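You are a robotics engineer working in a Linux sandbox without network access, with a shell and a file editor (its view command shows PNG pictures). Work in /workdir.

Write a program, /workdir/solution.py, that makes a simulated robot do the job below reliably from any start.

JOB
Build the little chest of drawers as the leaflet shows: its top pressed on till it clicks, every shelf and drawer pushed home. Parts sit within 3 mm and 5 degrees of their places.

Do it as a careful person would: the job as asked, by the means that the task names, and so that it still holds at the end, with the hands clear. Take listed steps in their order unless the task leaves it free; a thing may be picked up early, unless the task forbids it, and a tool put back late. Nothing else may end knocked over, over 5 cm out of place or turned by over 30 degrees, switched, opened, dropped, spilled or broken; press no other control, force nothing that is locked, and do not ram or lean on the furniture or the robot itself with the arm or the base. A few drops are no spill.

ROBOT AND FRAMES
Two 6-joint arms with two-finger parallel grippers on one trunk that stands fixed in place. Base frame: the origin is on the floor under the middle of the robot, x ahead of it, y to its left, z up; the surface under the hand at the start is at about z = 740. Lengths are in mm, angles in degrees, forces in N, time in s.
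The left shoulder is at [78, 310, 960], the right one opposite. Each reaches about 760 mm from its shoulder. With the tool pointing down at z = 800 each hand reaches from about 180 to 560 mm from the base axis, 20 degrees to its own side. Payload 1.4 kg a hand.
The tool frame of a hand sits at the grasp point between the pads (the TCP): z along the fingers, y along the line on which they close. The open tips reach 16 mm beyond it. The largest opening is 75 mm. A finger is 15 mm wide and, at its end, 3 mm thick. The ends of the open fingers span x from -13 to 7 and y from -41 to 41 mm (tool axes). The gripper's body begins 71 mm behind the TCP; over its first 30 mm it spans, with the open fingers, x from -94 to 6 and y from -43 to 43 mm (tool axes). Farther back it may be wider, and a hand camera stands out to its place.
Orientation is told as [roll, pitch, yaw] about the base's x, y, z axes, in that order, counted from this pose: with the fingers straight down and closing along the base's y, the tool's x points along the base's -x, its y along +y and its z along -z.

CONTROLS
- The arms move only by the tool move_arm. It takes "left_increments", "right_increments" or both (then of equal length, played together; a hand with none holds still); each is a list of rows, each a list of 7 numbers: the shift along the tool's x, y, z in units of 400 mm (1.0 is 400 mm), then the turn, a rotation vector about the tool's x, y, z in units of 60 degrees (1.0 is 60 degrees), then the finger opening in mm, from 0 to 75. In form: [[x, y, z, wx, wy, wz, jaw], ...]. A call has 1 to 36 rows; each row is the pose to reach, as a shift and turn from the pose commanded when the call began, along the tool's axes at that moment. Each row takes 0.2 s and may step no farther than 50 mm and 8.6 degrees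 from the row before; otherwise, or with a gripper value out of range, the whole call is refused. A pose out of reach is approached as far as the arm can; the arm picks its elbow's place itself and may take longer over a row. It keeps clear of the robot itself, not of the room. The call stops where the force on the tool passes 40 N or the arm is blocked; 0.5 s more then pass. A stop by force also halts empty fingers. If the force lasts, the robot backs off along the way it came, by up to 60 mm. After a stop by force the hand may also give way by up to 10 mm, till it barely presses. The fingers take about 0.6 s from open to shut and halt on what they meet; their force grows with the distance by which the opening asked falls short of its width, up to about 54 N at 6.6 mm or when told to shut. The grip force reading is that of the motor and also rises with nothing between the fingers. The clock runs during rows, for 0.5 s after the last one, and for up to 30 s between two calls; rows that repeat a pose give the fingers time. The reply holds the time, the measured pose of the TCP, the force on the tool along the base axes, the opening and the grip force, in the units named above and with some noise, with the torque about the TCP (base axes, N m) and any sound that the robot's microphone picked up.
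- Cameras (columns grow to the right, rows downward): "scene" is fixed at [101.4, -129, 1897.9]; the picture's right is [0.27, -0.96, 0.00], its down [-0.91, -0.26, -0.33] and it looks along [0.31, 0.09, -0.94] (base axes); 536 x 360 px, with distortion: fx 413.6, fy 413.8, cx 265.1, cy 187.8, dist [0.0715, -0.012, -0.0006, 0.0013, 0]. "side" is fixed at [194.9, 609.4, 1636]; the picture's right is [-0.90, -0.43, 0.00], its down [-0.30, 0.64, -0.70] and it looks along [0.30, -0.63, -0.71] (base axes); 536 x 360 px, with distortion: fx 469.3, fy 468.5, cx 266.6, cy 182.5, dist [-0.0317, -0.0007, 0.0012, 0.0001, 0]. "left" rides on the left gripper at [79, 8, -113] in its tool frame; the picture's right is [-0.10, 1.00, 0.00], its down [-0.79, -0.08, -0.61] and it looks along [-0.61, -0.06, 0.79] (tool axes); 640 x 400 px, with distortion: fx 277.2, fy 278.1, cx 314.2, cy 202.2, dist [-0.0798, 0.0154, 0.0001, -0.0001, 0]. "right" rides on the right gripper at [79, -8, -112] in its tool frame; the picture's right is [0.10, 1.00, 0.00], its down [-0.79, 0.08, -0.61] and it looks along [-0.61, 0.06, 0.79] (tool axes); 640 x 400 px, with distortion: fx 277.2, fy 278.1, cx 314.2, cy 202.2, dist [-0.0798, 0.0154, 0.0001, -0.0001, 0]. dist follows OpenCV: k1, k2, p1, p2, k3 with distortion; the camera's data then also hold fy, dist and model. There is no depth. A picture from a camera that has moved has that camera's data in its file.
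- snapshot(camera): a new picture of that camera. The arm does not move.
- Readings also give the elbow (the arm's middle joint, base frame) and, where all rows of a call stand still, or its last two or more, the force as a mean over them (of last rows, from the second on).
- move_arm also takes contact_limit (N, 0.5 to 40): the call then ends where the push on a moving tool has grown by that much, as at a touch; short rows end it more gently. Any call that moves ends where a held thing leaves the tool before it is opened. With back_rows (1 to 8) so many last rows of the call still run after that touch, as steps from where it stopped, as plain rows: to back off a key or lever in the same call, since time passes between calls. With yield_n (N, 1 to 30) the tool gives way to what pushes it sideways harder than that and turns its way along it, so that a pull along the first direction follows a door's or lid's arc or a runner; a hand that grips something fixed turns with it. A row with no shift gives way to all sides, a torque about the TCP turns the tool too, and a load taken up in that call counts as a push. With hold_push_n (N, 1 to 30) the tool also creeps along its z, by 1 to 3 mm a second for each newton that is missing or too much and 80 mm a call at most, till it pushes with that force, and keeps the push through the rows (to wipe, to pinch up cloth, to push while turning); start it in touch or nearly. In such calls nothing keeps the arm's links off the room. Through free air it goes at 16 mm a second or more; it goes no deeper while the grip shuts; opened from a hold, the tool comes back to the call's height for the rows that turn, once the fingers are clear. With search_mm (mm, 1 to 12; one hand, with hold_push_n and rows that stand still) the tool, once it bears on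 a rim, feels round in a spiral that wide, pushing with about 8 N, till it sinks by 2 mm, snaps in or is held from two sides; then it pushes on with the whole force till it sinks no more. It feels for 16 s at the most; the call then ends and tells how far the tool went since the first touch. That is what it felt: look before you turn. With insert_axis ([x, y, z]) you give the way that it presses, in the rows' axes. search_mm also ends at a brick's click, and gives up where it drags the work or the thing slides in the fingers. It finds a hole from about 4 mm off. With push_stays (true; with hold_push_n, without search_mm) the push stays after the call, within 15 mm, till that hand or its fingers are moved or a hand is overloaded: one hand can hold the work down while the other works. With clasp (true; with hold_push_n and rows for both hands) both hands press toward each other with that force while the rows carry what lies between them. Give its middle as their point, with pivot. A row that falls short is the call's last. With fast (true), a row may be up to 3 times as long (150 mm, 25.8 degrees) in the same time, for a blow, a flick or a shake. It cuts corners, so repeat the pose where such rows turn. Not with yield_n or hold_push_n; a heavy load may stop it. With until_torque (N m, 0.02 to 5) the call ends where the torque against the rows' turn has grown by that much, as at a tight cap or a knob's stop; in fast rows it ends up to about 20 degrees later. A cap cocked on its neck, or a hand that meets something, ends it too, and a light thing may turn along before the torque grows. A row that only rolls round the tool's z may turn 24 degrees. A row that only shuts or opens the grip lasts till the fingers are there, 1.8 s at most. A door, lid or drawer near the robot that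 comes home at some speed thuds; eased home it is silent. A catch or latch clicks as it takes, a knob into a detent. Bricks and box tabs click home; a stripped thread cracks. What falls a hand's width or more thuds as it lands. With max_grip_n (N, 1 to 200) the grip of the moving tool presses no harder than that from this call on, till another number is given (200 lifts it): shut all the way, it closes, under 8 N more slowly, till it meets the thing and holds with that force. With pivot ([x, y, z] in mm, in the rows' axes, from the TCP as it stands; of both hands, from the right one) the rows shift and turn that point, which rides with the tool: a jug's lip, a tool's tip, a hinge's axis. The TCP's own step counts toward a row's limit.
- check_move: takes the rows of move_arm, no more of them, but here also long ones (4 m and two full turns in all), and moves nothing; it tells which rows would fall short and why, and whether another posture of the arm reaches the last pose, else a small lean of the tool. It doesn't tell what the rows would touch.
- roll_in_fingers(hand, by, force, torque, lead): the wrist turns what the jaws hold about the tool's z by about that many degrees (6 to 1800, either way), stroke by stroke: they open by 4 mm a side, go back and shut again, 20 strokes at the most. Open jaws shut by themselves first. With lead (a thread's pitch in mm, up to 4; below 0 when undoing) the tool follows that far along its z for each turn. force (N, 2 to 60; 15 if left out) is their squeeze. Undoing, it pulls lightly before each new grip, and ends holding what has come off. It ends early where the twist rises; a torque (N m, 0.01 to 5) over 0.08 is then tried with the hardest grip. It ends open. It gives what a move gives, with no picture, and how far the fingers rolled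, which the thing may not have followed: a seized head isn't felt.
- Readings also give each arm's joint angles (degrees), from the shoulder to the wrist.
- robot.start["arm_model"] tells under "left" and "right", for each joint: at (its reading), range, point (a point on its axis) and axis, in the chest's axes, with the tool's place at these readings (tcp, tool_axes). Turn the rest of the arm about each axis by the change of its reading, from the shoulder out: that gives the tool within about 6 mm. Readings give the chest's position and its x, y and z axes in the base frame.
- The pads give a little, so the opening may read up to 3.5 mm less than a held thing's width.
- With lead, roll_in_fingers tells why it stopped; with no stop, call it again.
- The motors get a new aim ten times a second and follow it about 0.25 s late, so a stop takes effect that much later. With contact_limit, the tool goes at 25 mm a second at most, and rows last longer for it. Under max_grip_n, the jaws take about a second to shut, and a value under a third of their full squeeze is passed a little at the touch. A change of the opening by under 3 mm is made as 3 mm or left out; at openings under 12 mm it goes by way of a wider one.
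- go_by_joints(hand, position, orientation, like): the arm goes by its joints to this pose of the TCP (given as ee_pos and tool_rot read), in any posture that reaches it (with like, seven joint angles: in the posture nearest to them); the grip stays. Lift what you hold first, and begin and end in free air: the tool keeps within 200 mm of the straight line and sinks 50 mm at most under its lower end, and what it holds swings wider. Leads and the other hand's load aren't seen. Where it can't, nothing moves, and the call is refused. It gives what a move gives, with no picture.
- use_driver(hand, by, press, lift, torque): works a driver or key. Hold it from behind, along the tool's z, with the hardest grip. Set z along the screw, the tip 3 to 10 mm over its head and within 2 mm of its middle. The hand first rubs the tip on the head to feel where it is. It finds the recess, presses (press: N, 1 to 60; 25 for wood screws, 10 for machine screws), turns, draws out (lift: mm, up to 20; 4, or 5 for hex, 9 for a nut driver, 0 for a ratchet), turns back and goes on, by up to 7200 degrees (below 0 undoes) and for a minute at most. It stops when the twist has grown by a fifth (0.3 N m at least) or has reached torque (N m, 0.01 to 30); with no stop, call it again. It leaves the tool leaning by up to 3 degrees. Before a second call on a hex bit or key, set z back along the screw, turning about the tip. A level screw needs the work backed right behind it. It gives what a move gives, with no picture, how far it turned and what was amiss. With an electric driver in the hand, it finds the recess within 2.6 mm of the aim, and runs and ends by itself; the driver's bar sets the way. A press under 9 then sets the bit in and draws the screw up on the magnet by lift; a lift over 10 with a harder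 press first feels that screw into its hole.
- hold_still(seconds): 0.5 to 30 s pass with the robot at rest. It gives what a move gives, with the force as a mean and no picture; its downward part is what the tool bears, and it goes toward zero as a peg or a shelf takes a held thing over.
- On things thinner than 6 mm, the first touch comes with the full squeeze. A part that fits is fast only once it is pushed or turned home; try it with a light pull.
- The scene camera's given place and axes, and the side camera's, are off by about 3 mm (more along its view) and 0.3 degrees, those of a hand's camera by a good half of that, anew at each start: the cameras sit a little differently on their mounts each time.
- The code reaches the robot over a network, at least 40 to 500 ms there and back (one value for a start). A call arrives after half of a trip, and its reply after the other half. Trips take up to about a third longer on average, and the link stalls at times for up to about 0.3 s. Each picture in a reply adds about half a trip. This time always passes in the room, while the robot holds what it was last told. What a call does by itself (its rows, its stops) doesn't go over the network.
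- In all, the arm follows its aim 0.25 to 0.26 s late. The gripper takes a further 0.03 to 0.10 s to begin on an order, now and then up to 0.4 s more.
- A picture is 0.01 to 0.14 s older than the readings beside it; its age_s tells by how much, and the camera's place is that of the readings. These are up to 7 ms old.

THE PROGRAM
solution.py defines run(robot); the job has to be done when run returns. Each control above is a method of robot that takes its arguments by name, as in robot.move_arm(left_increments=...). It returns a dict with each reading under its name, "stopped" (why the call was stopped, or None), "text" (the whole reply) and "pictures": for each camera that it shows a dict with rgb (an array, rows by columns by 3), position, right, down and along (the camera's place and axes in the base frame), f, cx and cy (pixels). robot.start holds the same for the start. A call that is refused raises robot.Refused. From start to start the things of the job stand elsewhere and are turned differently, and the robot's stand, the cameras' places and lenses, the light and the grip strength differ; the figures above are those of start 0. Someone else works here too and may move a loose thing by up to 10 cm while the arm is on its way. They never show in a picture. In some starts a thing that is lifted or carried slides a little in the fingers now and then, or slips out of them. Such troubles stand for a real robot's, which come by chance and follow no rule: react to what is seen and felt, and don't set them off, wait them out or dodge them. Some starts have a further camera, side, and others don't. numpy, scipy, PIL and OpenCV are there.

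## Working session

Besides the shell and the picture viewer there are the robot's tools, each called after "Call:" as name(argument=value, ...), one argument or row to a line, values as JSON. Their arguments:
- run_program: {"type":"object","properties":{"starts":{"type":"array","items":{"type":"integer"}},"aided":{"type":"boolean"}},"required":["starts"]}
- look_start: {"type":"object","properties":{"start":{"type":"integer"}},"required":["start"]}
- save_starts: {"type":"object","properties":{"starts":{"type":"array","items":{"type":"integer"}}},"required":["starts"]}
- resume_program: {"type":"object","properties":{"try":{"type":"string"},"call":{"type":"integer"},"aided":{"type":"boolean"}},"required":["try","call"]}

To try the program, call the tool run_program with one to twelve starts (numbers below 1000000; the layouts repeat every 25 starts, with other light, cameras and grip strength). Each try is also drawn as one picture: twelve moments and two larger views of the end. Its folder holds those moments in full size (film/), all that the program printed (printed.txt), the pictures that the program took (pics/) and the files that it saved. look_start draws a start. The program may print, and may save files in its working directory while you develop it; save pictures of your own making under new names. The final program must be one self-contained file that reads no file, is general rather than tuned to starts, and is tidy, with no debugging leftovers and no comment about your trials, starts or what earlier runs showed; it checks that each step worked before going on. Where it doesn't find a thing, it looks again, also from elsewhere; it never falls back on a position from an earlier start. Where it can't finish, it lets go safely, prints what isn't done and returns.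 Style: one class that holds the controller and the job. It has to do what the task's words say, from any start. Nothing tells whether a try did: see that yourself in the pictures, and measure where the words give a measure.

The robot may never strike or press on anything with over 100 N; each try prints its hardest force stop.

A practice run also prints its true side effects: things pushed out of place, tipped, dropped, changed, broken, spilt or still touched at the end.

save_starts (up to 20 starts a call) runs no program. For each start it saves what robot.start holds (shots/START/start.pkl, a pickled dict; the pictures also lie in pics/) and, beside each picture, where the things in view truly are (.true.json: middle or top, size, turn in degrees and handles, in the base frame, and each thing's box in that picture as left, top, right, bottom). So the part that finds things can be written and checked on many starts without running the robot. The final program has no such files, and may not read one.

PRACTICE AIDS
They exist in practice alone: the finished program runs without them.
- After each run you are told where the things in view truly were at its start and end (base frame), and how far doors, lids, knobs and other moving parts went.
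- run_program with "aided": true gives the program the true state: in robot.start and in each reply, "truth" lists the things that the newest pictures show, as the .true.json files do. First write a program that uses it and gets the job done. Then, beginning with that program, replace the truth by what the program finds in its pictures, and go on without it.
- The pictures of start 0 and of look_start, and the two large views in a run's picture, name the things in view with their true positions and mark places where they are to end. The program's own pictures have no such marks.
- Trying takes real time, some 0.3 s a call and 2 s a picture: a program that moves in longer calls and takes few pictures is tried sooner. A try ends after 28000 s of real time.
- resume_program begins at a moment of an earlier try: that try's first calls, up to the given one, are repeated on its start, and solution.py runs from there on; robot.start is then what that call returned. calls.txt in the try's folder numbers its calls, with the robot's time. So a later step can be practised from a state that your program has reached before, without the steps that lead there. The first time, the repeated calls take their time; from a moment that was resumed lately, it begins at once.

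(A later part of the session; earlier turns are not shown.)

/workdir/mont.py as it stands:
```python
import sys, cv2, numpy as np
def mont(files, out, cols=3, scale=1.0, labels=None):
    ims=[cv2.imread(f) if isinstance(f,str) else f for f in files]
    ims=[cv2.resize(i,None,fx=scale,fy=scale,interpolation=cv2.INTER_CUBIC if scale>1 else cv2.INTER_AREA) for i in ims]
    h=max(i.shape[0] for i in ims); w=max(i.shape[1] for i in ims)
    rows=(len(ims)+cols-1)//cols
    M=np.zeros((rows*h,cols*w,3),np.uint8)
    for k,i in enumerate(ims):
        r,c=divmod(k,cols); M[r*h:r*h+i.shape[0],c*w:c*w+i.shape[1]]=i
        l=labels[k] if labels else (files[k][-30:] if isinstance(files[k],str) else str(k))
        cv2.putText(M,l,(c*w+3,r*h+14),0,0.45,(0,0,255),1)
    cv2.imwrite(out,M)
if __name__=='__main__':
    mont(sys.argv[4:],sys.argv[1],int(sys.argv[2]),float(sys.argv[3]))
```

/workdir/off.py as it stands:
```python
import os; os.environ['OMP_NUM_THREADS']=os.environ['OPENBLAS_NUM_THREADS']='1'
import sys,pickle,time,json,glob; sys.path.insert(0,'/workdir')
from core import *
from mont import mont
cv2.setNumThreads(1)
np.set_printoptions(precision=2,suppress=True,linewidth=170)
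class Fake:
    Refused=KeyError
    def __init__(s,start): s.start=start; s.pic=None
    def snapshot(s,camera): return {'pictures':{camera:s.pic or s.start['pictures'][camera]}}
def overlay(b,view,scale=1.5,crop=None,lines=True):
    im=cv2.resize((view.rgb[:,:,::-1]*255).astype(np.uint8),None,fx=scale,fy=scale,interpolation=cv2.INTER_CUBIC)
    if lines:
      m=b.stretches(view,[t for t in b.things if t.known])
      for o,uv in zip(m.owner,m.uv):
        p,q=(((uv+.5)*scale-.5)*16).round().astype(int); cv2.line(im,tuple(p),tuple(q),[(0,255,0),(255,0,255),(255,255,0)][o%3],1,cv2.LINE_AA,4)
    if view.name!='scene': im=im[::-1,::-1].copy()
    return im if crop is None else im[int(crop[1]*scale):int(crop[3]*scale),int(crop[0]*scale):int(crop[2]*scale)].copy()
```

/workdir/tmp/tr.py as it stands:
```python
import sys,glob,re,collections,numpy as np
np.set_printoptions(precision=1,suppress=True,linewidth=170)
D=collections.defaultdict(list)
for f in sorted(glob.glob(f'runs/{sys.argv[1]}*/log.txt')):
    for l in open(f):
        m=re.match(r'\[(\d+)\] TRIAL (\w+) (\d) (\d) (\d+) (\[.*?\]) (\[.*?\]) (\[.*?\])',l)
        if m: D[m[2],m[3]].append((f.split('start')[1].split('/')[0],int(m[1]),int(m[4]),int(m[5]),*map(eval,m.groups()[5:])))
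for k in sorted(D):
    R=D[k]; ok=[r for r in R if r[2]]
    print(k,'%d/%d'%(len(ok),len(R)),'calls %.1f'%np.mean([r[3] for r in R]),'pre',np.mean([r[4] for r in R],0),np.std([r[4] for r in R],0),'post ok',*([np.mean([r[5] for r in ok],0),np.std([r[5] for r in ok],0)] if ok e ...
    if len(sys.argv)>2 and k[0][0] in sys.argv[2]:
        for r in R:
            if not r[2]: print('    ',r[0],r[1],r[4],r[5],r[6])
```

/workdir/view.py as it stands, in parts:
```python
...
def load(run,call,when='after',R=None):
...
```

```bash
cd /workdir && ls runs | tail -8; python tmp/tr.py 018; for n in 0 2 5 7 8; do echo == $n; grep -E "STEP|TROUBLE|PUSHED|STOPPED" runs/018_start$n/log.txt | cut -c1-150; done
```

```text
016_start5
016_start6
017_start0
018_start0
018_start2
018_start5
018_start7
018_start8
('B', '0') 6/8 calls 14.8 pre [0. 0. 0.] [0. 0. 0.] post ok [0.5 1.1 2. ] [0.3 0.6 1.8]
('B', '1') 12/12 calls 14.2 pre [0. 0. 0.] [0. 0. 0.] post ok [0.5 0.7 0.9] [0.2 0.9 1.5]
('Db', '0') 4/4 calls 13.2 pre [0. 0. 0.] [0. 0. 0.] post ok [-0.9  0.1  0.3] [0.3 0.4 1. ]
('Db', '1') 8/8 calls 11.9 pre [0. 0. 0.] [0. 0. 0.] post ok [-0.2  0.7  0.1] [0.6 0.9 0.8]
('Dy', '0') 2/2 calls 8.5 pre [0. 0. 0.] [0. 0. 0.] post ok [-0.7  0.6  0.8] [0.2 0.7 0.5]
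('Dy', '1') 3/4 calls 11.8 pre [0. 0. 0.] [0. 0. 0.] post ok [-0.4  1.6 -1.4] [0.9 0.8 1.1]
('S', '0') 10/13 calls 11.8 pre [0. 0. 0.] [0. 0. 0.] post ok [-1.9  0.   0.6] [1.5 0.8 0.8]
('S', '1') 12/14 calls 14.6 pre [0. 0. 0.] [0. 0. 0.] post ok [-0.3 -0.3  0.2] [1.7 0.9 0.9]
('T', '0') 3/3 calls 8.3 pre [0. 0. 0.] [0. 0. 0.] post ok [ 0.3 -0.1  1.7] [0.1 0.2 0.2]
('T', '1') 3/3 calls 8.7 pre [0. 0. 0.] [0. 0. 0.] post ok [ 0.2 -0.3  1.9] [0.3 0.1 0.1]
('U', '0') 3/15 calls 12.2 pre [0. 0. 0.] [0. 0. 0.] post ok [ 0.3 -1.1  7.8] [0.3 0.2 0.5]
('U', '1') 22/46 calls 9.2 pre [0. 0. 0.] [0. 0. 0.] post ok [ 0.1 -0.6  7.2] [0.5 0.5 1.2]
== 0
[0] STEP look the parts over
[35] STEP lay the top aside
[51] STEP set the plinth
[63] STEP stand the right side
[122] STEP stand the divider
[186] STEP stand the left side
[242] STEP slide the back down
[256] TROUBLE slide the back down the back is not where it was
[269] TROUBLE slide the back down the fingers missed the back
[283] TROUBLE slide the back down the fingers missed the back
[296] TROUBLE slide the back down the fingers missed the back
[310] TROUBLE slide the back down the fingers missed the back
[323] TROUBLE slide the back down the fingers missed the back
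== 2
[0] STEP look the parts over
[35] STEP lay the top aside
[51] STEP set the plinth
[63] STEP stand the right side
[122] STEP stand the divider
[177] STEP stand the left side
[232] STEP slide the back down
[327] STEP press the top on
[366] STEP slide a shelf in
[412] PUSHED shelf0 [4.9, -1.1, 9.0] [-5.0, -0.0, -0.1]
[412] TROUBLE slide a shelf in the shelf is not home
[422] PUSHED shelf0 [4.9, 0.0, 9.8] [-5.6, 0.0, 0.1]
[422] TROUBLE slide a shelf in the shelf is not home
[431] PUSHED shelf0 [4.9, -0.9, 9.7] [0.0, -0.0, 0.0]
[431] STEP slide a shelf in
[477] PUSHED shelf2 [4.8, 1.9, 9.8] [-0.3, 0.0, 0.0]
[477] STEP slide a shelf in
[525] PUSHED shelf3 [3.5, -1.0, 8.0] [-0.2, 0.0, 0.0]
[525] STEP slide a shelf in
[579] PUSHED shelf1 [2.5, 1.8, 9.8] [-0.2, 0.0, -0.1]
[579] STEP slide a blue drawer in
[643] PUSHED b0 [2.2, -0.9, 3.3] [-0.0, 0.0, -0.0]
[643] STEP slide a blue drawer in
[708] PUSHED b1 [3.5, 1.8, 2.1] [0.0, 0.0, -0.0]
[708] STEP slide a yellow drawer in
[723] STOPPED right stopped in row 16 (right hand): the held thing left the tool; the commanded pose is now the measured one
[723] TROUBLE slide a yellow drawer in the drawer slipped out of the fingers
[757] TROUBLE slide a yellow drawer in the drawer is not to be found
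[766] TROUBLE slide a yellow drawer in the drawer is not where it was
[799] TROUBLE slide a yellow drawer in the drawer is not to be found
[808] TROUBLE slide a yellow drawer in the drawer is not where it was
[817] TROUBLE slide a yellow drawer in the drawer is not where it was
== 5
[0] STEP look the parts over
[35] STEP lay the top aside
[51] STEP set the plinth
[64] STEP stand the right side
[110] STEP stand the divider
[160] STEP stand the left side
[208] STEP slide the back down
[312] STEP press the top on
[339] STOPPED right stopped in row 11 (right hand): the arm was blocked; the commanded pose is now the measured one
[340] STOPPED right stopped in row 12 (right hand): the arm was blocked; the commanded pose is now the measured one
[341] STOPPED right stopped in row 13 (right hand): the arm was blocked; the commanded pose is now the measured one
[345] STEP slide a shelf in
[414] PUSHED shelf0 [0.8, 0.6, 4.4] [0.0, 0.0, 0.0]
[414] STEP slide a shelf in
[506] PUSHED shelf1 [14.1, -3.3, 18.6] [0.0, 0.0, -0.0]
[506] STEP slide a shelf in
[570] PUSHED shelf3 [12.2, -0.2, 16.0] [-0.0, -0.0, 0.0]
[570] STEP slide a shelf in
[622] PUSHED shelf2 [9.6, -3.1, 12.8] [0.0, 0.0, 0.0]
[622] STEP slide a blue drawer in
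[688] PUSHED b0 [-4.3, -1.8, 0.1] [-4.3, -0.0, -0.0]
[688] TROUBLE slide a blue drawer in the drawer is not home
[699] PUSHED b0 [-2.0, -1.2, 3.3] [-2.0, -0.0, 0.0]
[699] TROUBLE slide a blue drawer in the drawer is not home
[708] PUSHED b0 [-0.6, -0.7, 3.7] [-0.6, 0.0, -0.0]
[708] STEP slide a blue drawer in
[789] PUSHED b1 [-11.1, -2.8, -13.6] [-12.0, 0.0, -0.0]
[789] TROUBLE slide a blue drawer in the drawer is not home
[800] PUSHED b1 [0.0, -4.4, 0.8] [0.0, -0.0, 0.0]
[800] STEP slide a yellow drawer in
[862] PUSHED y0 [13.8, -0.1, 14.8] [-0.0, 0.0, 0.0]
[862] STEP slide a yellow drawer in
[939] PUSHED y1 [13.7, -2.3, 16.7] [-0.0, 0.0, 0.0]
[939] STEP slide a red drawer in
[962] TROUBLE slide a red drawer in the drawer is not where it was
[983] TROUBLE slide a red drawer in the drawer is not where it was
[1049] TROUBLE slide a red drawer in the left hand cannot get at the drawer
[1113] TROUBLE slide a red drawer in the left hand cannot get at the drawer
[1177] TROUBLE slide a red drawer in the left hand cannot get at the drawer
[1239] TROUBLE slide a red drawer in the left hand cannot get at the drawer
== 7
[0] STEP look the parts over
[35] STEP lay the top aside
[50] STEP set the plinth
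[62] STEP stand the right side
[138] STEP stand the divider
[223] STEP stand the left side
[291] STEP slide the back down
[376] STEP press the top on
[377] TROUBLE press the top on the right hand cannot get at the top
[379] TROUBLE press the top on the right hand cannot get at the top
[381] TROUBLE press the top on the right hand cannot get at the top
[383] TROUBLE press the top on the right hand cannot get at the top
[385] TROUBLE press the top on the right hand cannot get at the top
[387] TROUBLE press the top on the right hand cannot get at the top
== 8
[0] STEP look the parts over
[35] STEP lay the top aside
[51] STEP set the plinth
[63] STEP stand the right side
[149] STEP stand the divider
[205] STEP stand the left side
[259] STEP slide the back down
[394] STEP press the top on
[436] STEP slide a shelf in
[482] PUSHED shelf0 [4.5, -1.4, 7.9] [-0.3, -0.0, -0.1]
[482] STEP slide a shelf in
[534] PUSHED shelf2 [6.2, -1.8, 11.1] [-0.0, 0.0, 0.0]
[534] STEP slide a shelf in
[587] PUSHED shelf1 [2.4, -4.0, 5.2] [-0.4, 0.0, -0.0]
[587] STEP slide a shelf in
[644] PUSHED shelf3 [3.5, -0.3, 8.0] [-0.2, -0.0, -0.1]
[644] STEP slide a blue drawer in
[708] PUSHED b0 [3.2, -1.1, 7.9] [-2.2, 0.1, 0.1]
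[708] TROUBLE slide a blue drawer in the drawer is not home
[717] PUSHED b0 [2.3, -0.6, 1.3] [0.0, -0.0, 0.0]
[717] STEP slide a blue drawer in
[787] PUSHED b1 [1.7, -0.5, 1.7] [0.0, -0.0, 0.0]
[787] STEP slide a yellow drawer in
[844] PUSHED y0 [3.8, 0.9, 6.0] [-0.0, 0.0, -0.0]
[844] STEP slide a yellow drawer in
[853] STOPPED right stopped in row 36 (right hand): the arm was blocked (hand on something outside); the commanded pose is now the measured one
[853] TROUBLE slide a yellow drawer in the right arm was stopped
[857] TROUBLE slide a yellow drawer in a pose is out of the right arm's reach
[861] TROUBLE slide a yellow drawer in the drawer is not where it was
[866] TROUBLE slide a yellow drawer in the left arm was stopped
[869] TROUBLE slide a yellow drawer in a pose is out of the right arm's reach
[871] TROUBLE slide a yellow drawer in a pose is out of the right arm's reach
```

```bash
cd /workdir && ./lg.sh 018_start0 242 270 220; cat view.py; cat lg.sh; cat cmp.py
```

```text
[242] look r  0.3 0.03 top:112/79 right:91/54 divid:75/59 left:60/58 back:2/61 0.1s
[242] CHECKPOINT s6 real 244 wait 207 cpu 26
[242] STEP slide the back down
[242] grip l back 0 15.00 [553.7, 274.6, 754.6] 90.12
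[244] look l  0.4 0.09 plint:25/74 top:55/82 divid:2/74 left:59/74 back:52/21 0.1s
[245] settle l 1 err [1.0, 1.5, 1.7] [0.0, -0.2, 0.0]
[246] look l  1.1 0.06 plint:22/59 top:37/69 left:66/77 back:61/18 0.1s
[248] settle l 2 err [-0.5, -0.4, -2.5] [0.1, 0.2, 0.2]
[249] jaw l 0 5.30 54.20
[252] look l  1.3 0.12 plint:20/77 right:118/69 divid:89/65 left:80/51 back:41/56 0.1s
[252] grip r back 0 15.00 [334.7, 0.9, 874.6] -0.24
[254] look r  1.0 0.16 top:20/95 left:22/52 back:40/62 0.1s
[255] settle r 1 err [-1.1, -0.2, 0.7] [0.3, -0.2, 0.2]
[256] look r  1.0 0.06 top:23/95 left:11/72 back:60/66 0.3s
[256] TROUBLE slide the back down the back is not where it was
[261] look l  1.2 0.19 right:110/70 divid:72/70 back:24/51 0.2s
[261] grip r back 0 15.00 [328.5, 0.8, 869.2] -3.90
[263] look r  1.6 0.24 top:29/89 left:31/48 back:38/59 0.4s
[264] settle r 1 err [-0.4, 0.6, 0.3] [0.1, -0.1, 0.1]
[265] look r  1.3 0.22 top:21/95 divid:1/73 left:18/55 back:57/46 0.2s
[266] settle r 1 err [0.5, 1.3, -0.5] [-0.0, -0.2, -0.0]
[267] jaw r 0 0.00 41.80
[268] jaw r 40 39.90 0.10
[269] TROUBLE slide the back down the fingers missed the back
from off import *
from PIL import Image
def states(run):
    f=open(glob.glob(f'runs/{run}*')[0]+'/states.pkl','rb'); R=[]
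    while True:
        try: R.append(pickle.load(f))
        except EOFError: return R
def load(run,call,when='after',R=None):
    d=glob.glob(f'runs/{run}*')[0]; R=R or states(run); k=[i for i,s in enumerate(R) if s['call']==call][-1]; s=R[k]
    b=ChestBuilder.__new__(ChestBuilder); b.__dict__.update(pickle.loads(s[when]))
    for t in b.things: t.shape=SHAPES[t.kind]
    fs=[x for x in sorted(glob.glob(f"{d}/pics/*.png"),key=lambda x:int(os.path.basename(x).split('_')[0])) if '/000_' not in x]; f=[fs[len(fs)-len(R)+k]]
    assert s['cam'] in f[0],(f,len(fs),len(R))
    pic=dict(s['meta'],rgb=np.array(Image.open(f[0]).convert('RGB')))
    b.robot=Fake(None); b.robot.pic=pic
    return b,make_view(s['cam'],pic),s
if __name__=='__main__':
    # view.py run cols scale call[b|a|n] ...   (b before, a after, n no lines; 'all' draws lost things too)
    run,cols,scale=sys.argv[1],int(sys.argv[2]),float(sys.argv[3]); R=states(run); ims=[]; crop=None; L=[]
    for c in sys.argv[4:]:
        if ',' in c: crop=[int(x) for x in c.split(',')]; continue
        m=c[-1] if c[-1] in 'abn' else 'a'; b,v,s=load(run,int(c.rstrip('abn')),'before' if m=='b' else 'after',R)
        ims.append(overlay(b,v,scale,crop,m!='n')); L.append(c)
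    mont(ims,'tmp/a.png',cols,labels=L)
#!/bin/bash
# lg.sh run from to [width]: log lines of calls from..to, shortened
awk -v a=$2 -v b=$3 '{ if (match($0,/^\[[0-9]+\]/)) n=substr($0,2,RLENGTH-2)+0; if (n>=a && n<=b) print }' runs/$1*/log.txt | sed -E 's/ (board|shelf[0-3]|[byr][01]):[0-9]+\/[0-9]+//g; s/ lost: / /; s/ cam moved//' | sed '/CHECKPOINT end/,$d' | cut -c1-${4:-150}
from view import *
NAMES={'plinth':'chest plinth','top':'chest top','left side':'chest side','right side':'chest side','divider':'chest divider','back':'chest back panel','shelf':'chest shelf','drawer':'drawer'}
def centre(b,t): return apply(b.place(t),(t.shape.low+t.shape.high)/2)
def true(b,s,t):
    c=centre(b,t); T=[x for x in s['truth'] or [] if NAMES[t.kind] in x['name']]
    if not T: return None
    x=min(T,key=lambda x:np.linalg.norm(x['centre']-c)); return x if np.linalg.norm(x['centre']-c)<25 else None
if __name__=='__main__':
  run=sys.argv[1]; R=states(run); P=None
  for s in R:
    if not int(sys.argv[2])<=s['call']<=int(sys.argv[3]) or s['cam']=='scene': continue
    a,v,_=load(run,s['call'],'before',R); b,v,_=load(run,s['call'],'after',R); C=b.place(b.plinth)[:3,:3]; arm=b.arms[HANDS.index(s['cam'])]; arm0=a.arms[HANDS.index(s['cam'])]
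    tp=true(b,s,b.plinth); P=np.array(tp['centre'])-centre(b,b.plinth) if tp else P
    o='%d tool %s plinth %s'%(s['call'],((b.tool(arm)-a.tool(arm0))[:3,3]@C).round(1),((b.place(b.plinth)-a.place(a.plinth))[:3,3]@C).round(1))
    if arm.load:
        t=arm.load; x=true(b,s,t); o+=' held %s'%((centre(b,t)-centre(a,arm0.load))@C).round(1)
        if x and P is not None: o+=' true-est %s tilt %s%s'%(((x['centre']-centre(b,t)-P)@C).round(1),x['tilt'],'' if tp else '*')
    print(o,'lash',arm.backlash.round(0),'slack',(arm.errors[SLACK]/DEG).round(2))
```

```bash
cd /workdir && python view.py 018_start0 2 1.3 246a 252a 254a 256a 265a 261a
```

```text
(no output)
```

View /workdir/tmp/a.png

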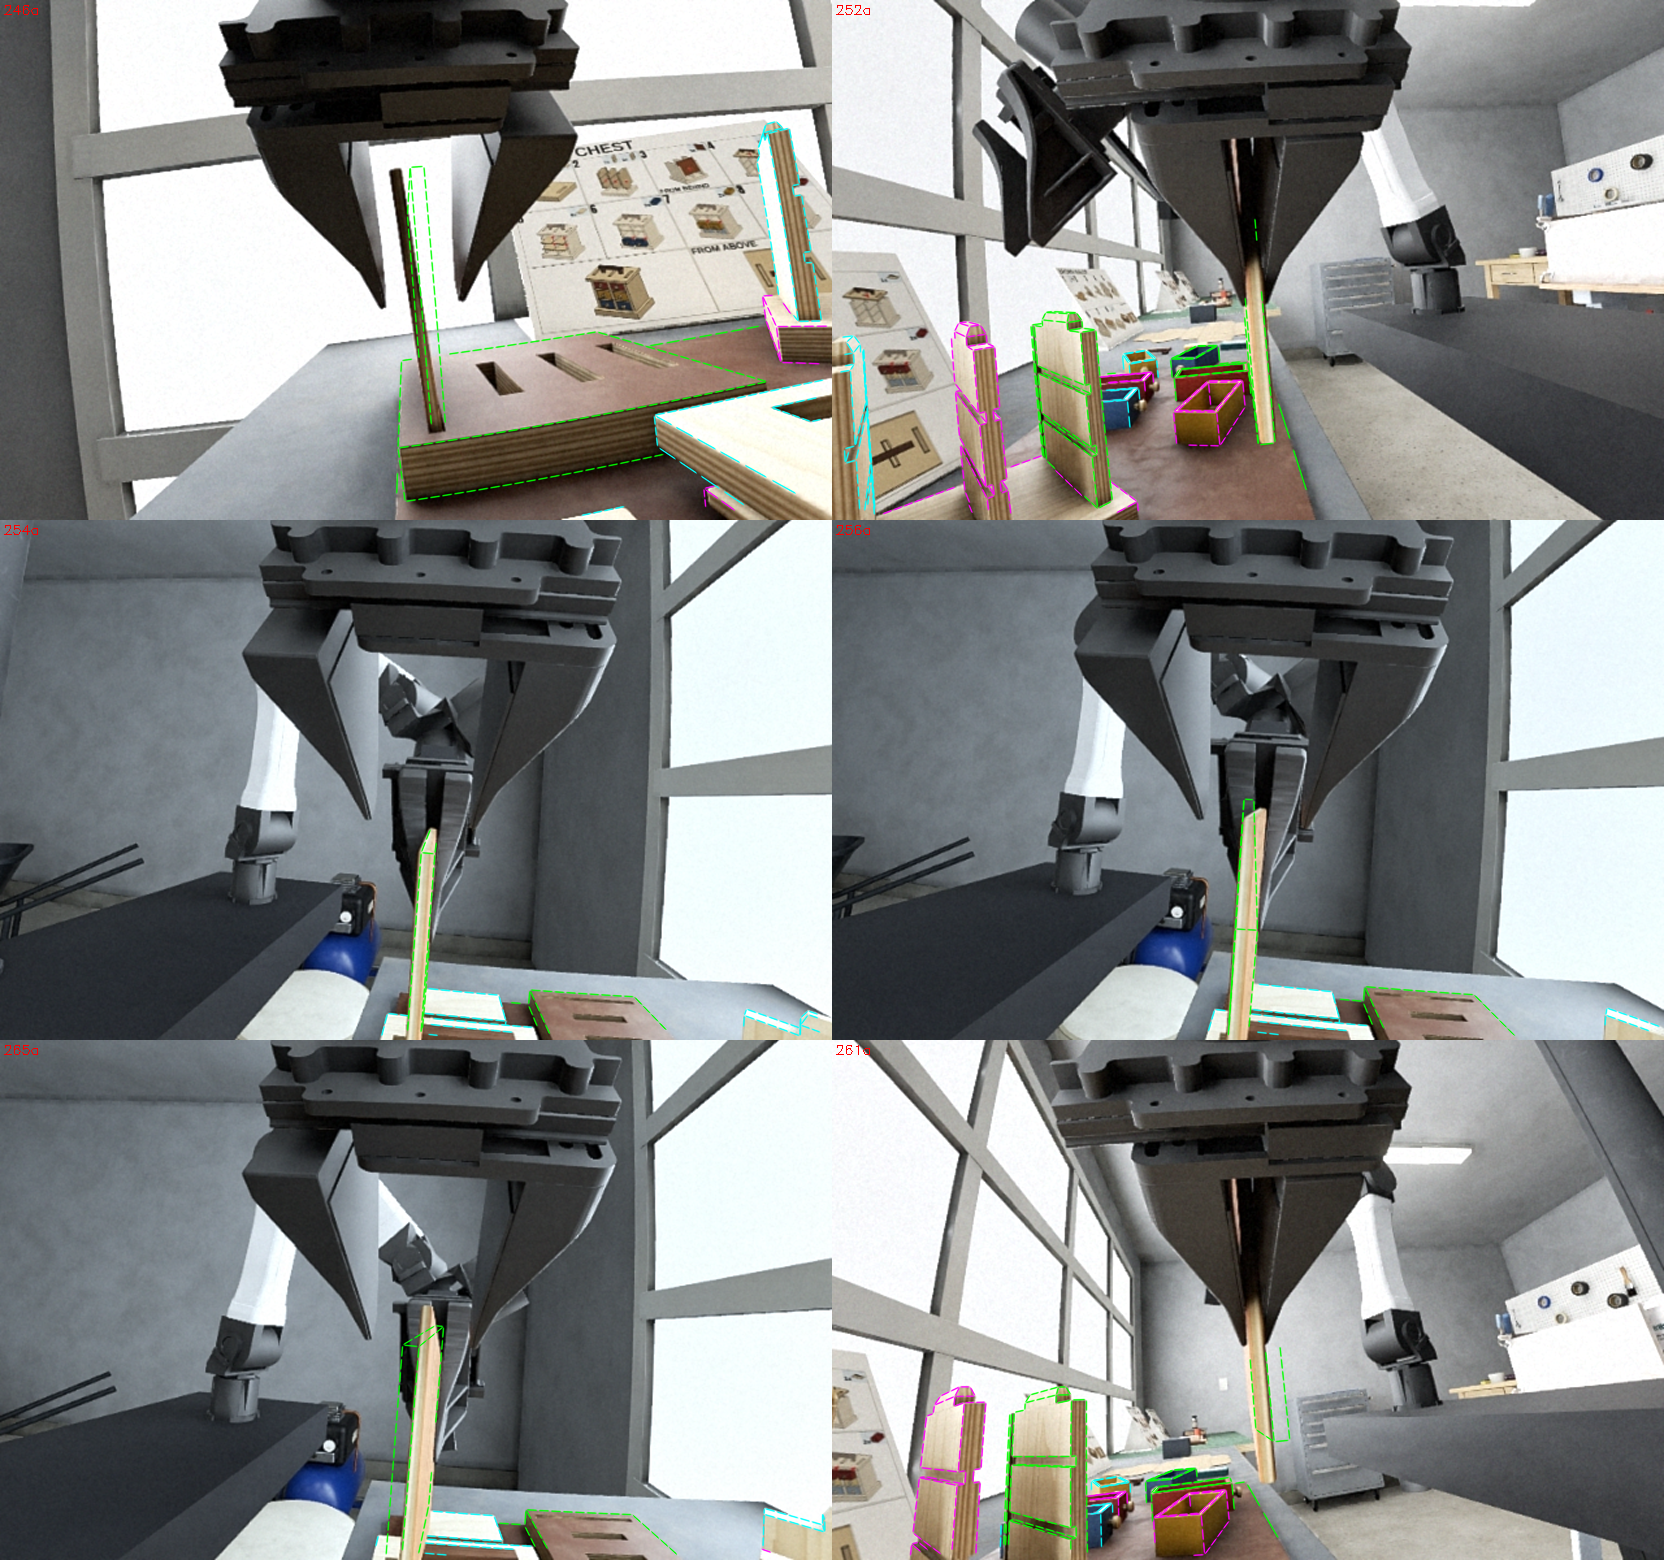

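```bash
cd /workdir && ./lg.sh 018_start5 336 415 170 | grep -v "offset shelf0 (58, 0, 3)" | head -120
```

```text
[337] look r  1.0 0.09 top:232/65 right:51/89 divid:17/77 left:1/98 0.1s
[338] look l  0.4 0.04 plint:6/46 top:137/71 right:53/57 divid:50/54 left:45/59 0.1s
[338]   offset top [(0, 0, 0)] [[0.3, -0.2, 2.1]]
[338] TRIAL T 1 1 6 [0.0, 0.0, 0.0] [0.3, -0.2, 2.1] [0.9, -0.3, -0.2]
[339] STOPPED right stopped in row 11 (right hand): the arm was blocked; the commanded pose is now the measured one
[339] TEXT ['stopped in row 11 (right hand): the arm was blocked; the commanded pose is now the measured one']
[340] STOPPED right stopped in row 12 (right hand): the arm was blocked; the commanded pose is now the measured one
[340] TEXT ['stopped in row 12 (right hand): the arm was blocked; the commanded pose is now the measured one']
[341] STOPPED right stopped in row 13 (right hand): the arm was blocked; the commanded pose is now the measured one
[341] TEXT ['heard: snap', 'stopped in row 13 (right hand): the arm was blocked; the commanded pose is now the measured one']
[343] jaw r 40 39.60 0.00
[345] look l  0.2 0.03 plint:6/46 top:149/73 right:52/51 divid:55/56 left:43/63 0.1s
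[345] CHECKPOINT s8 real 357 wait 318 cpu 32
[345] STEP slide a shelf in
[345] grip l shelf0 2 11.17 [371.0, 40.5, 757.8] -0.05
[347] look l  0.7 0.13 plint:29/77 divid:11/69 left:9/79 0.1s
[348] settle l 1 err [-2.6, 6.1, -1.6] [0.4, -0.2, 0.2]
[349] look l  0.9 0.06 plint:16/64 divid:5/66 left:5/76 0.1s
[351] settle l 2 err [-2.6, 2.9, -1.4] [0.3, 0.2, 0.3]
[352] jaw l 0 59.40 58.20
[355] look l  0.3 0.06 plint:6/88 right:13/49 divid:5/43 0.2s
[358] look r  0.9 0.19 plint:66/75 top:61/58 right:55/53 divid:20/73 left:14/82 0.1s
[359] settle l 1 err [-0.2, 3.6, -0.7] [0.4, 0.1, -0.1]
[360] look l  0.4 0.05 plint:5/77 right:16/45 divid:14/63 0.1s
[361] look r  0.0 0.01 plint:50/73 top:61/58 right:55/51 divid:20/72 left:14/86 0.1s
[362] settle l 1 err [0.1, 0.6, -0.7] [-0.0, 0.2, 0.3]
[363] look l  0.5 0.08 plint:5/76 right:15/44 divid:16/51 0.1s
[364] look r  0.0 0.00 plint:48/73 top:61/57 right:55/51 divid:19/73 left:14/88 0.1s
[366] settle l 2 err [0.7, -0.6, 1.3] [-0.2, -0.4, -0.2]
[367] look l  0.6 0.06 plint:7/83 right:12/49 divid:16/58 0.1s
[368] look r  0.0 0.01 plint:48/73 top:61/57 right:55/52 divid:19/76 left:14/88 0.1s
[369] settle l 1 err [-0.1, -0.4, 1.0] [-0.1, -0.0, 0.1]
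[370] look l  0.2 0.06 plint:6/88 right:12/55 divid:16/62 0.1s
[371] look r  0.0 0.00 plint:48/73 top:61/57 right:55/54 divid:19/78 left:14/88 0.1s
[374] look l  0.6 0.10 plint:16/47 right:11/44 divid:21/47 0.4s
[375] look r  0.1 0.01 plint:48/73 top:61/58 right:55/47 divid:10/83 left:11/86 0.1s
[375]   offset shelf0 [(58, 0, 3)] [[-0.8, -0.7, -0.4]]
[375] TRIAL S 1 1 17 [0.0, 0.0, 0.0] [-0.8, -0.7, -0.4] [-0.1, 0.5, 0.2]
[377] settle l 1 err [1.8, -0.9, -0.5] [-0.0, -0.3, -0.1]
[378] look l  0.4 0.09 plint:6/89 right:11/43 divid:13/65 0.1s
[379] look r  0.1 0.01 plint:48/74 top:63/59 right:56/56 divid:19/74 left:14/83 0.1s
[381] settle l 2 err [-0.5, -1.1, -0.8] [-0.0, 0.1, -0.2]
[382] look l  0.3 0.04 plint:7/81 right:15/35 divid:15/61 0.1s
[383] look r  0.0 0.01 plint:48/74 top:63/58 right:56/56 divid:19/76 left:14/87 0.1s
[385] settle l 2 err [0.9, 0.1, 1.7] [-0.2, -0.2, 0.2]
[386] look l  0.7 0.21 plint:7/59 right:12/60 divid:14/46 0.1s
[387] look r  0.0 0.00 plint:48/73 top:63/59 right:56/56 divid:19/75 left:14/87 0.1s
[389] settle l 2 err [-3.0, 1.7, -1.6] [0.2, 0.4, -0.1]
[390] look l  0.2 0.08 plint:7/75 right:16/41 divid:15/57 0.1s
[391] look r  0.1 0.01 plint:49/74 top:63/58 right:56/58 divid:19/76 left:14/88 0.1s
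[393] settle l 2 err [0.3, 0.3, 1.2] [-0.1, 0.1, 0.2]
[394] look l  0.5 0.03 plint:6/91 right:12/51 divid:13/65 0.1s
[395] look r  0.0 0.00 plint:48/74 top:63/58 right:56/58 divid:19/77 left:14/87 0.1s
[398] look l  0.4 0.08 plint:8/79 right:13/47 divid:20/50 0.5s
[399] look r  0.0 0.01 plint:49/73 top:63/58 right:55/58 divid:10/77 left:11/86 0.1s
[399]   offset shelf0 [(58, 0, 3)] [[-1.1, 0.6, -0.1]]
[399] TRIAL S 0 1 23 [0.0, 0.0, 0.0] [-1.1, 0.6, -0.1] [-0.4, 0.5, -0.1]
[402] jaw l 74 74.30 0.00
[404] look l  0.2 0.07 plint:19/67 right:7/41 divid:10/59 left:3/7 0.1s
[405] look r  0.1 0.01 plint:47/75 top:61/60 right:55/56 divid:11/79 left:11/86 0.1s
[405]   offset shelf0 (0, 0, 0) [-89.1, 0.6, -1.4]
[407] look l  1.5 0.10 plint:33/48 top:7/18 right:13/40 divid:5/68 left:50/57 back:3/4 0.2s
[410] settle l 3 err [-1.2, 1.5, -1.1] [0.0, 0.3, 0.1]
[410]   offset shelf0 (0, 0, 0) [-89.1, 0.6, -1.3]
[413] search plint False [531.4, -69.1, 748.9] -49.66
[413] look l  1.4 0.12 plint:57/23 top:17/10 right:55/28 divid:41/34 left:121/23 back:1/0 lost:plint 2.0s
[414] look r  0.0 0.01 top:61/18 right:75/6 divid:16/11 left:14/16 lost:plint 0.1s
[414]   offset shelf0 (0, 0, 0) [0.0, 0.0, 0.0]
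[414] PUSHED shelf0 [0.8, 0.6, 4.4] [0.0, 0.0, 0.0]
[414] CHECKPOINT s9 real 423 wait 377 cpu 38
[414] STEP slide a shelf in
[414] grip l shelf1 1 8.43 [371.4, 126.8, 757.5] -0.27
```

```bash
cd /workdir && python view.py 018_start5 2 1.3 398a 399a 404a 407a 413a 414a
```

```text
Traceback (most recent call last):
  File "/workdir/view.py", line 22, in <module>
    m=c[-1] if c[-1] in 'abn' else 'a'; b,v,s=load(run,int(c.rstrip('abn')),'before' if m=='b' else 'after',R)
                                              ~~~~^^^^^^^^^^^^^^^^^^^^^^^^^^^^^^^^^^^^^^^^^^^^^^^^^^^^^^^^^^^^
  File "/workdir/view.py", line 13, in load
    assert s['cam'] in f[0],(f,len(fs),len(R))
           ^^^^^^^^^^^^^^^^
AssertionError: (['runs/018_start5/pics/461_right.png'], 475, 473)
```

View /workdir/tmp/a.png

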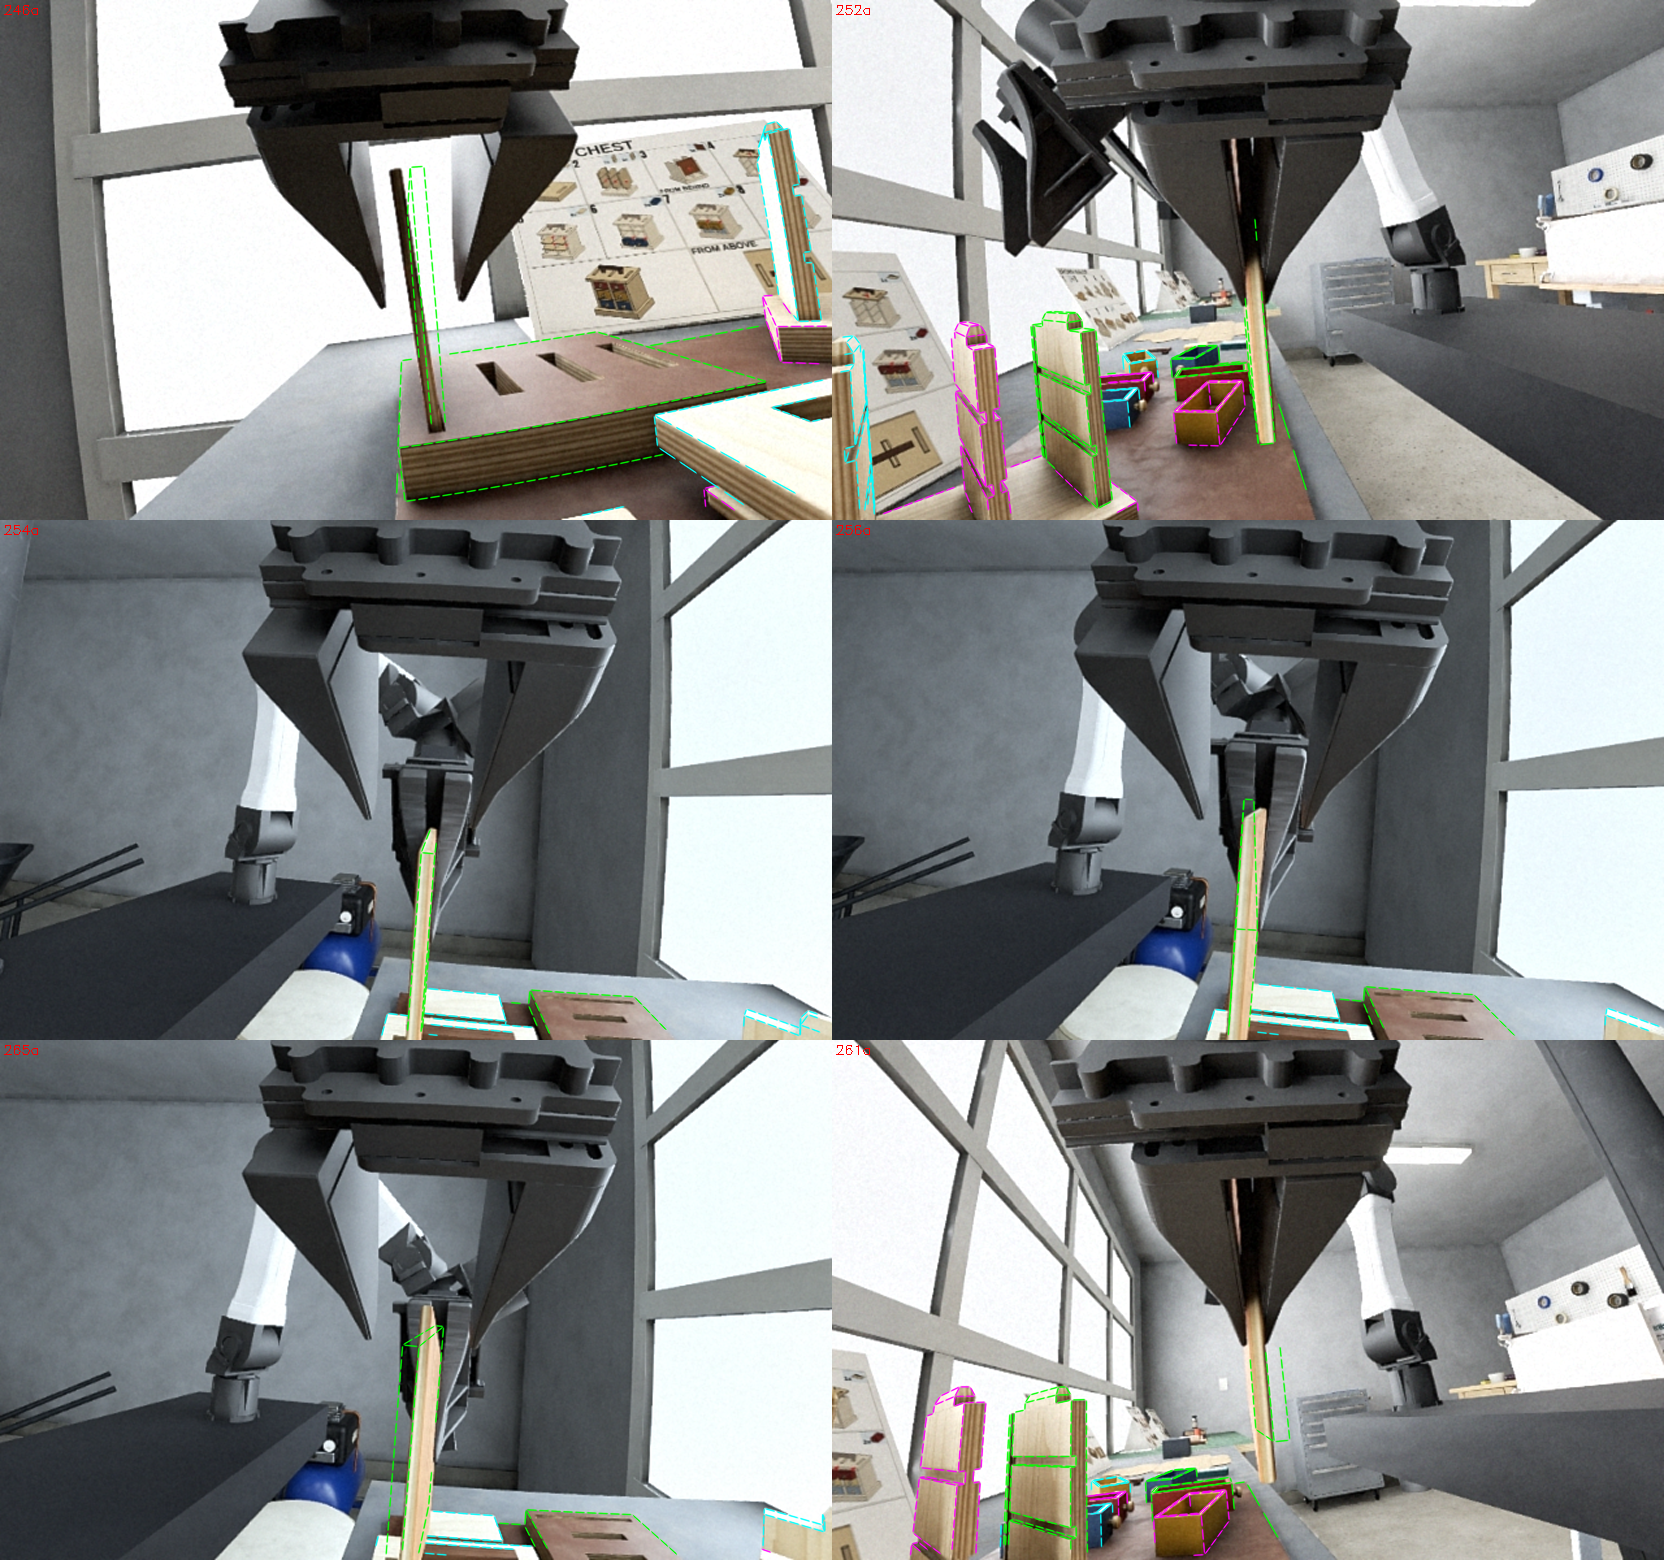

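```bash
cd /workdir && ls runs/018_start5/pics | head -12; cat runs/018_start5/pics/461_right.json; head -5 runs/018_start5/calls.txt; cat off.py | head -60
```

```text
000_left.json
000_left.png
000_right.json
000_right.png
000_scene.json
000_scene.png
000_side.json
000_side.png
006_scene.json
006_scene.png
009_left.json
009_left.png
{"position": [270.4, -198.3, 971.7], "right": [-0.6918, 0.7218, -0.0196], "down": [0.2004, 0.2181, 0.9551], "along": [0.6937, 0.6569, -0.2955], "f": 277.2, "cx": 314.2, "cy": 202.2, "fy": 278.1, "dist": [-0.0798, 0.0154, 0.0001, -0.0001, 0], "model": "radial", "age_s": 0.023}1 1.3 s go_by_joints
2 2.9 s move_arm
3 3.7 s go_by_joints
4 8.1 s move_arm
5 8.2 s snapshot
import os; os.environ['OMP_NUM_THREADS']=os.environ['OPENBLAS_NUM_THREADS']='1'
import sys,pickle,time,json,glob; sys.path.insert(0,'/workdir')
from core import *
from mont import mont
cv2.setNumThreads(1)
np.set_printoptions(precision=2,suppress=True,linewidth=170)
class Fake:
    Refused=KeyError
    def __init__(s,start): s.start=start; s.pic=None
    def snapshot(s,camera): return {'pictures':{camera:s.pic or s.start['pictures'][camera]}}
def overlay(b,view,scale=1.5,crop=None,lines=True):
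    im=cv2.resize((view.rgb[:,:,::-1]*255).astype(np.uint8),None,fx=scale,fy=scale,interpolation=cv2.INTER_CUBIC)
    if lines:
      m=b.stretches(view,[t for t in b.things if t.known])
      for o,uv in zip(m.owner,m.uv):
        p,q=(((uv+.5)*scale-.5)*16).round().astype(int); cv2.line(im,tuple(p),tuple(q),[(0,255,0),(255,0,255),(255,255,0)][o%3],1,cv2.LINE_AA,4)
    if view.name!='scene': im=im[::-1,::-1].copy()
    return im if crop is None else im[int(crop[1]*scale):int(crop[3]*scale),int(crop[0]*scale):int(crop[2]*scale)].copy()
```

```bash
cd /workdir && python - <<'E'
import re
s=open('view.py').read()
a=s.index("    fs=[x for x in sorted"); b=s.index("    pic=dict(")
s=s[:a]+"""    fs=[x for x in sorted(glob.glob(f"{d}/pics/*_{s['cam']}.json"),key=lambda x:int(os.path.basename(x).split('_')[0])) if '/000_' not in x]
    same=lambda m:np.allclose(m['position'],s['meta']['position'],atol=1e-3) and np.allclose(m['along'],s['meta']['along'],atol=1e-5) and abs(m.get('age_s',0)-s['meta'].get('age_s',0))<1e-6
    f=[min((x for x in fs if same(json.load(open(x)))),key=lambda x:abs(int(os.path.basename(x).split('_')[0])-1.15*call))[:-4]+'png']
"""+s[b:]
open('view.py','w').write(s)
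E
python view.py 018_start5 2 1.3 398a 399a 404a 407a 413a 414a
```

```text
(no output)
```

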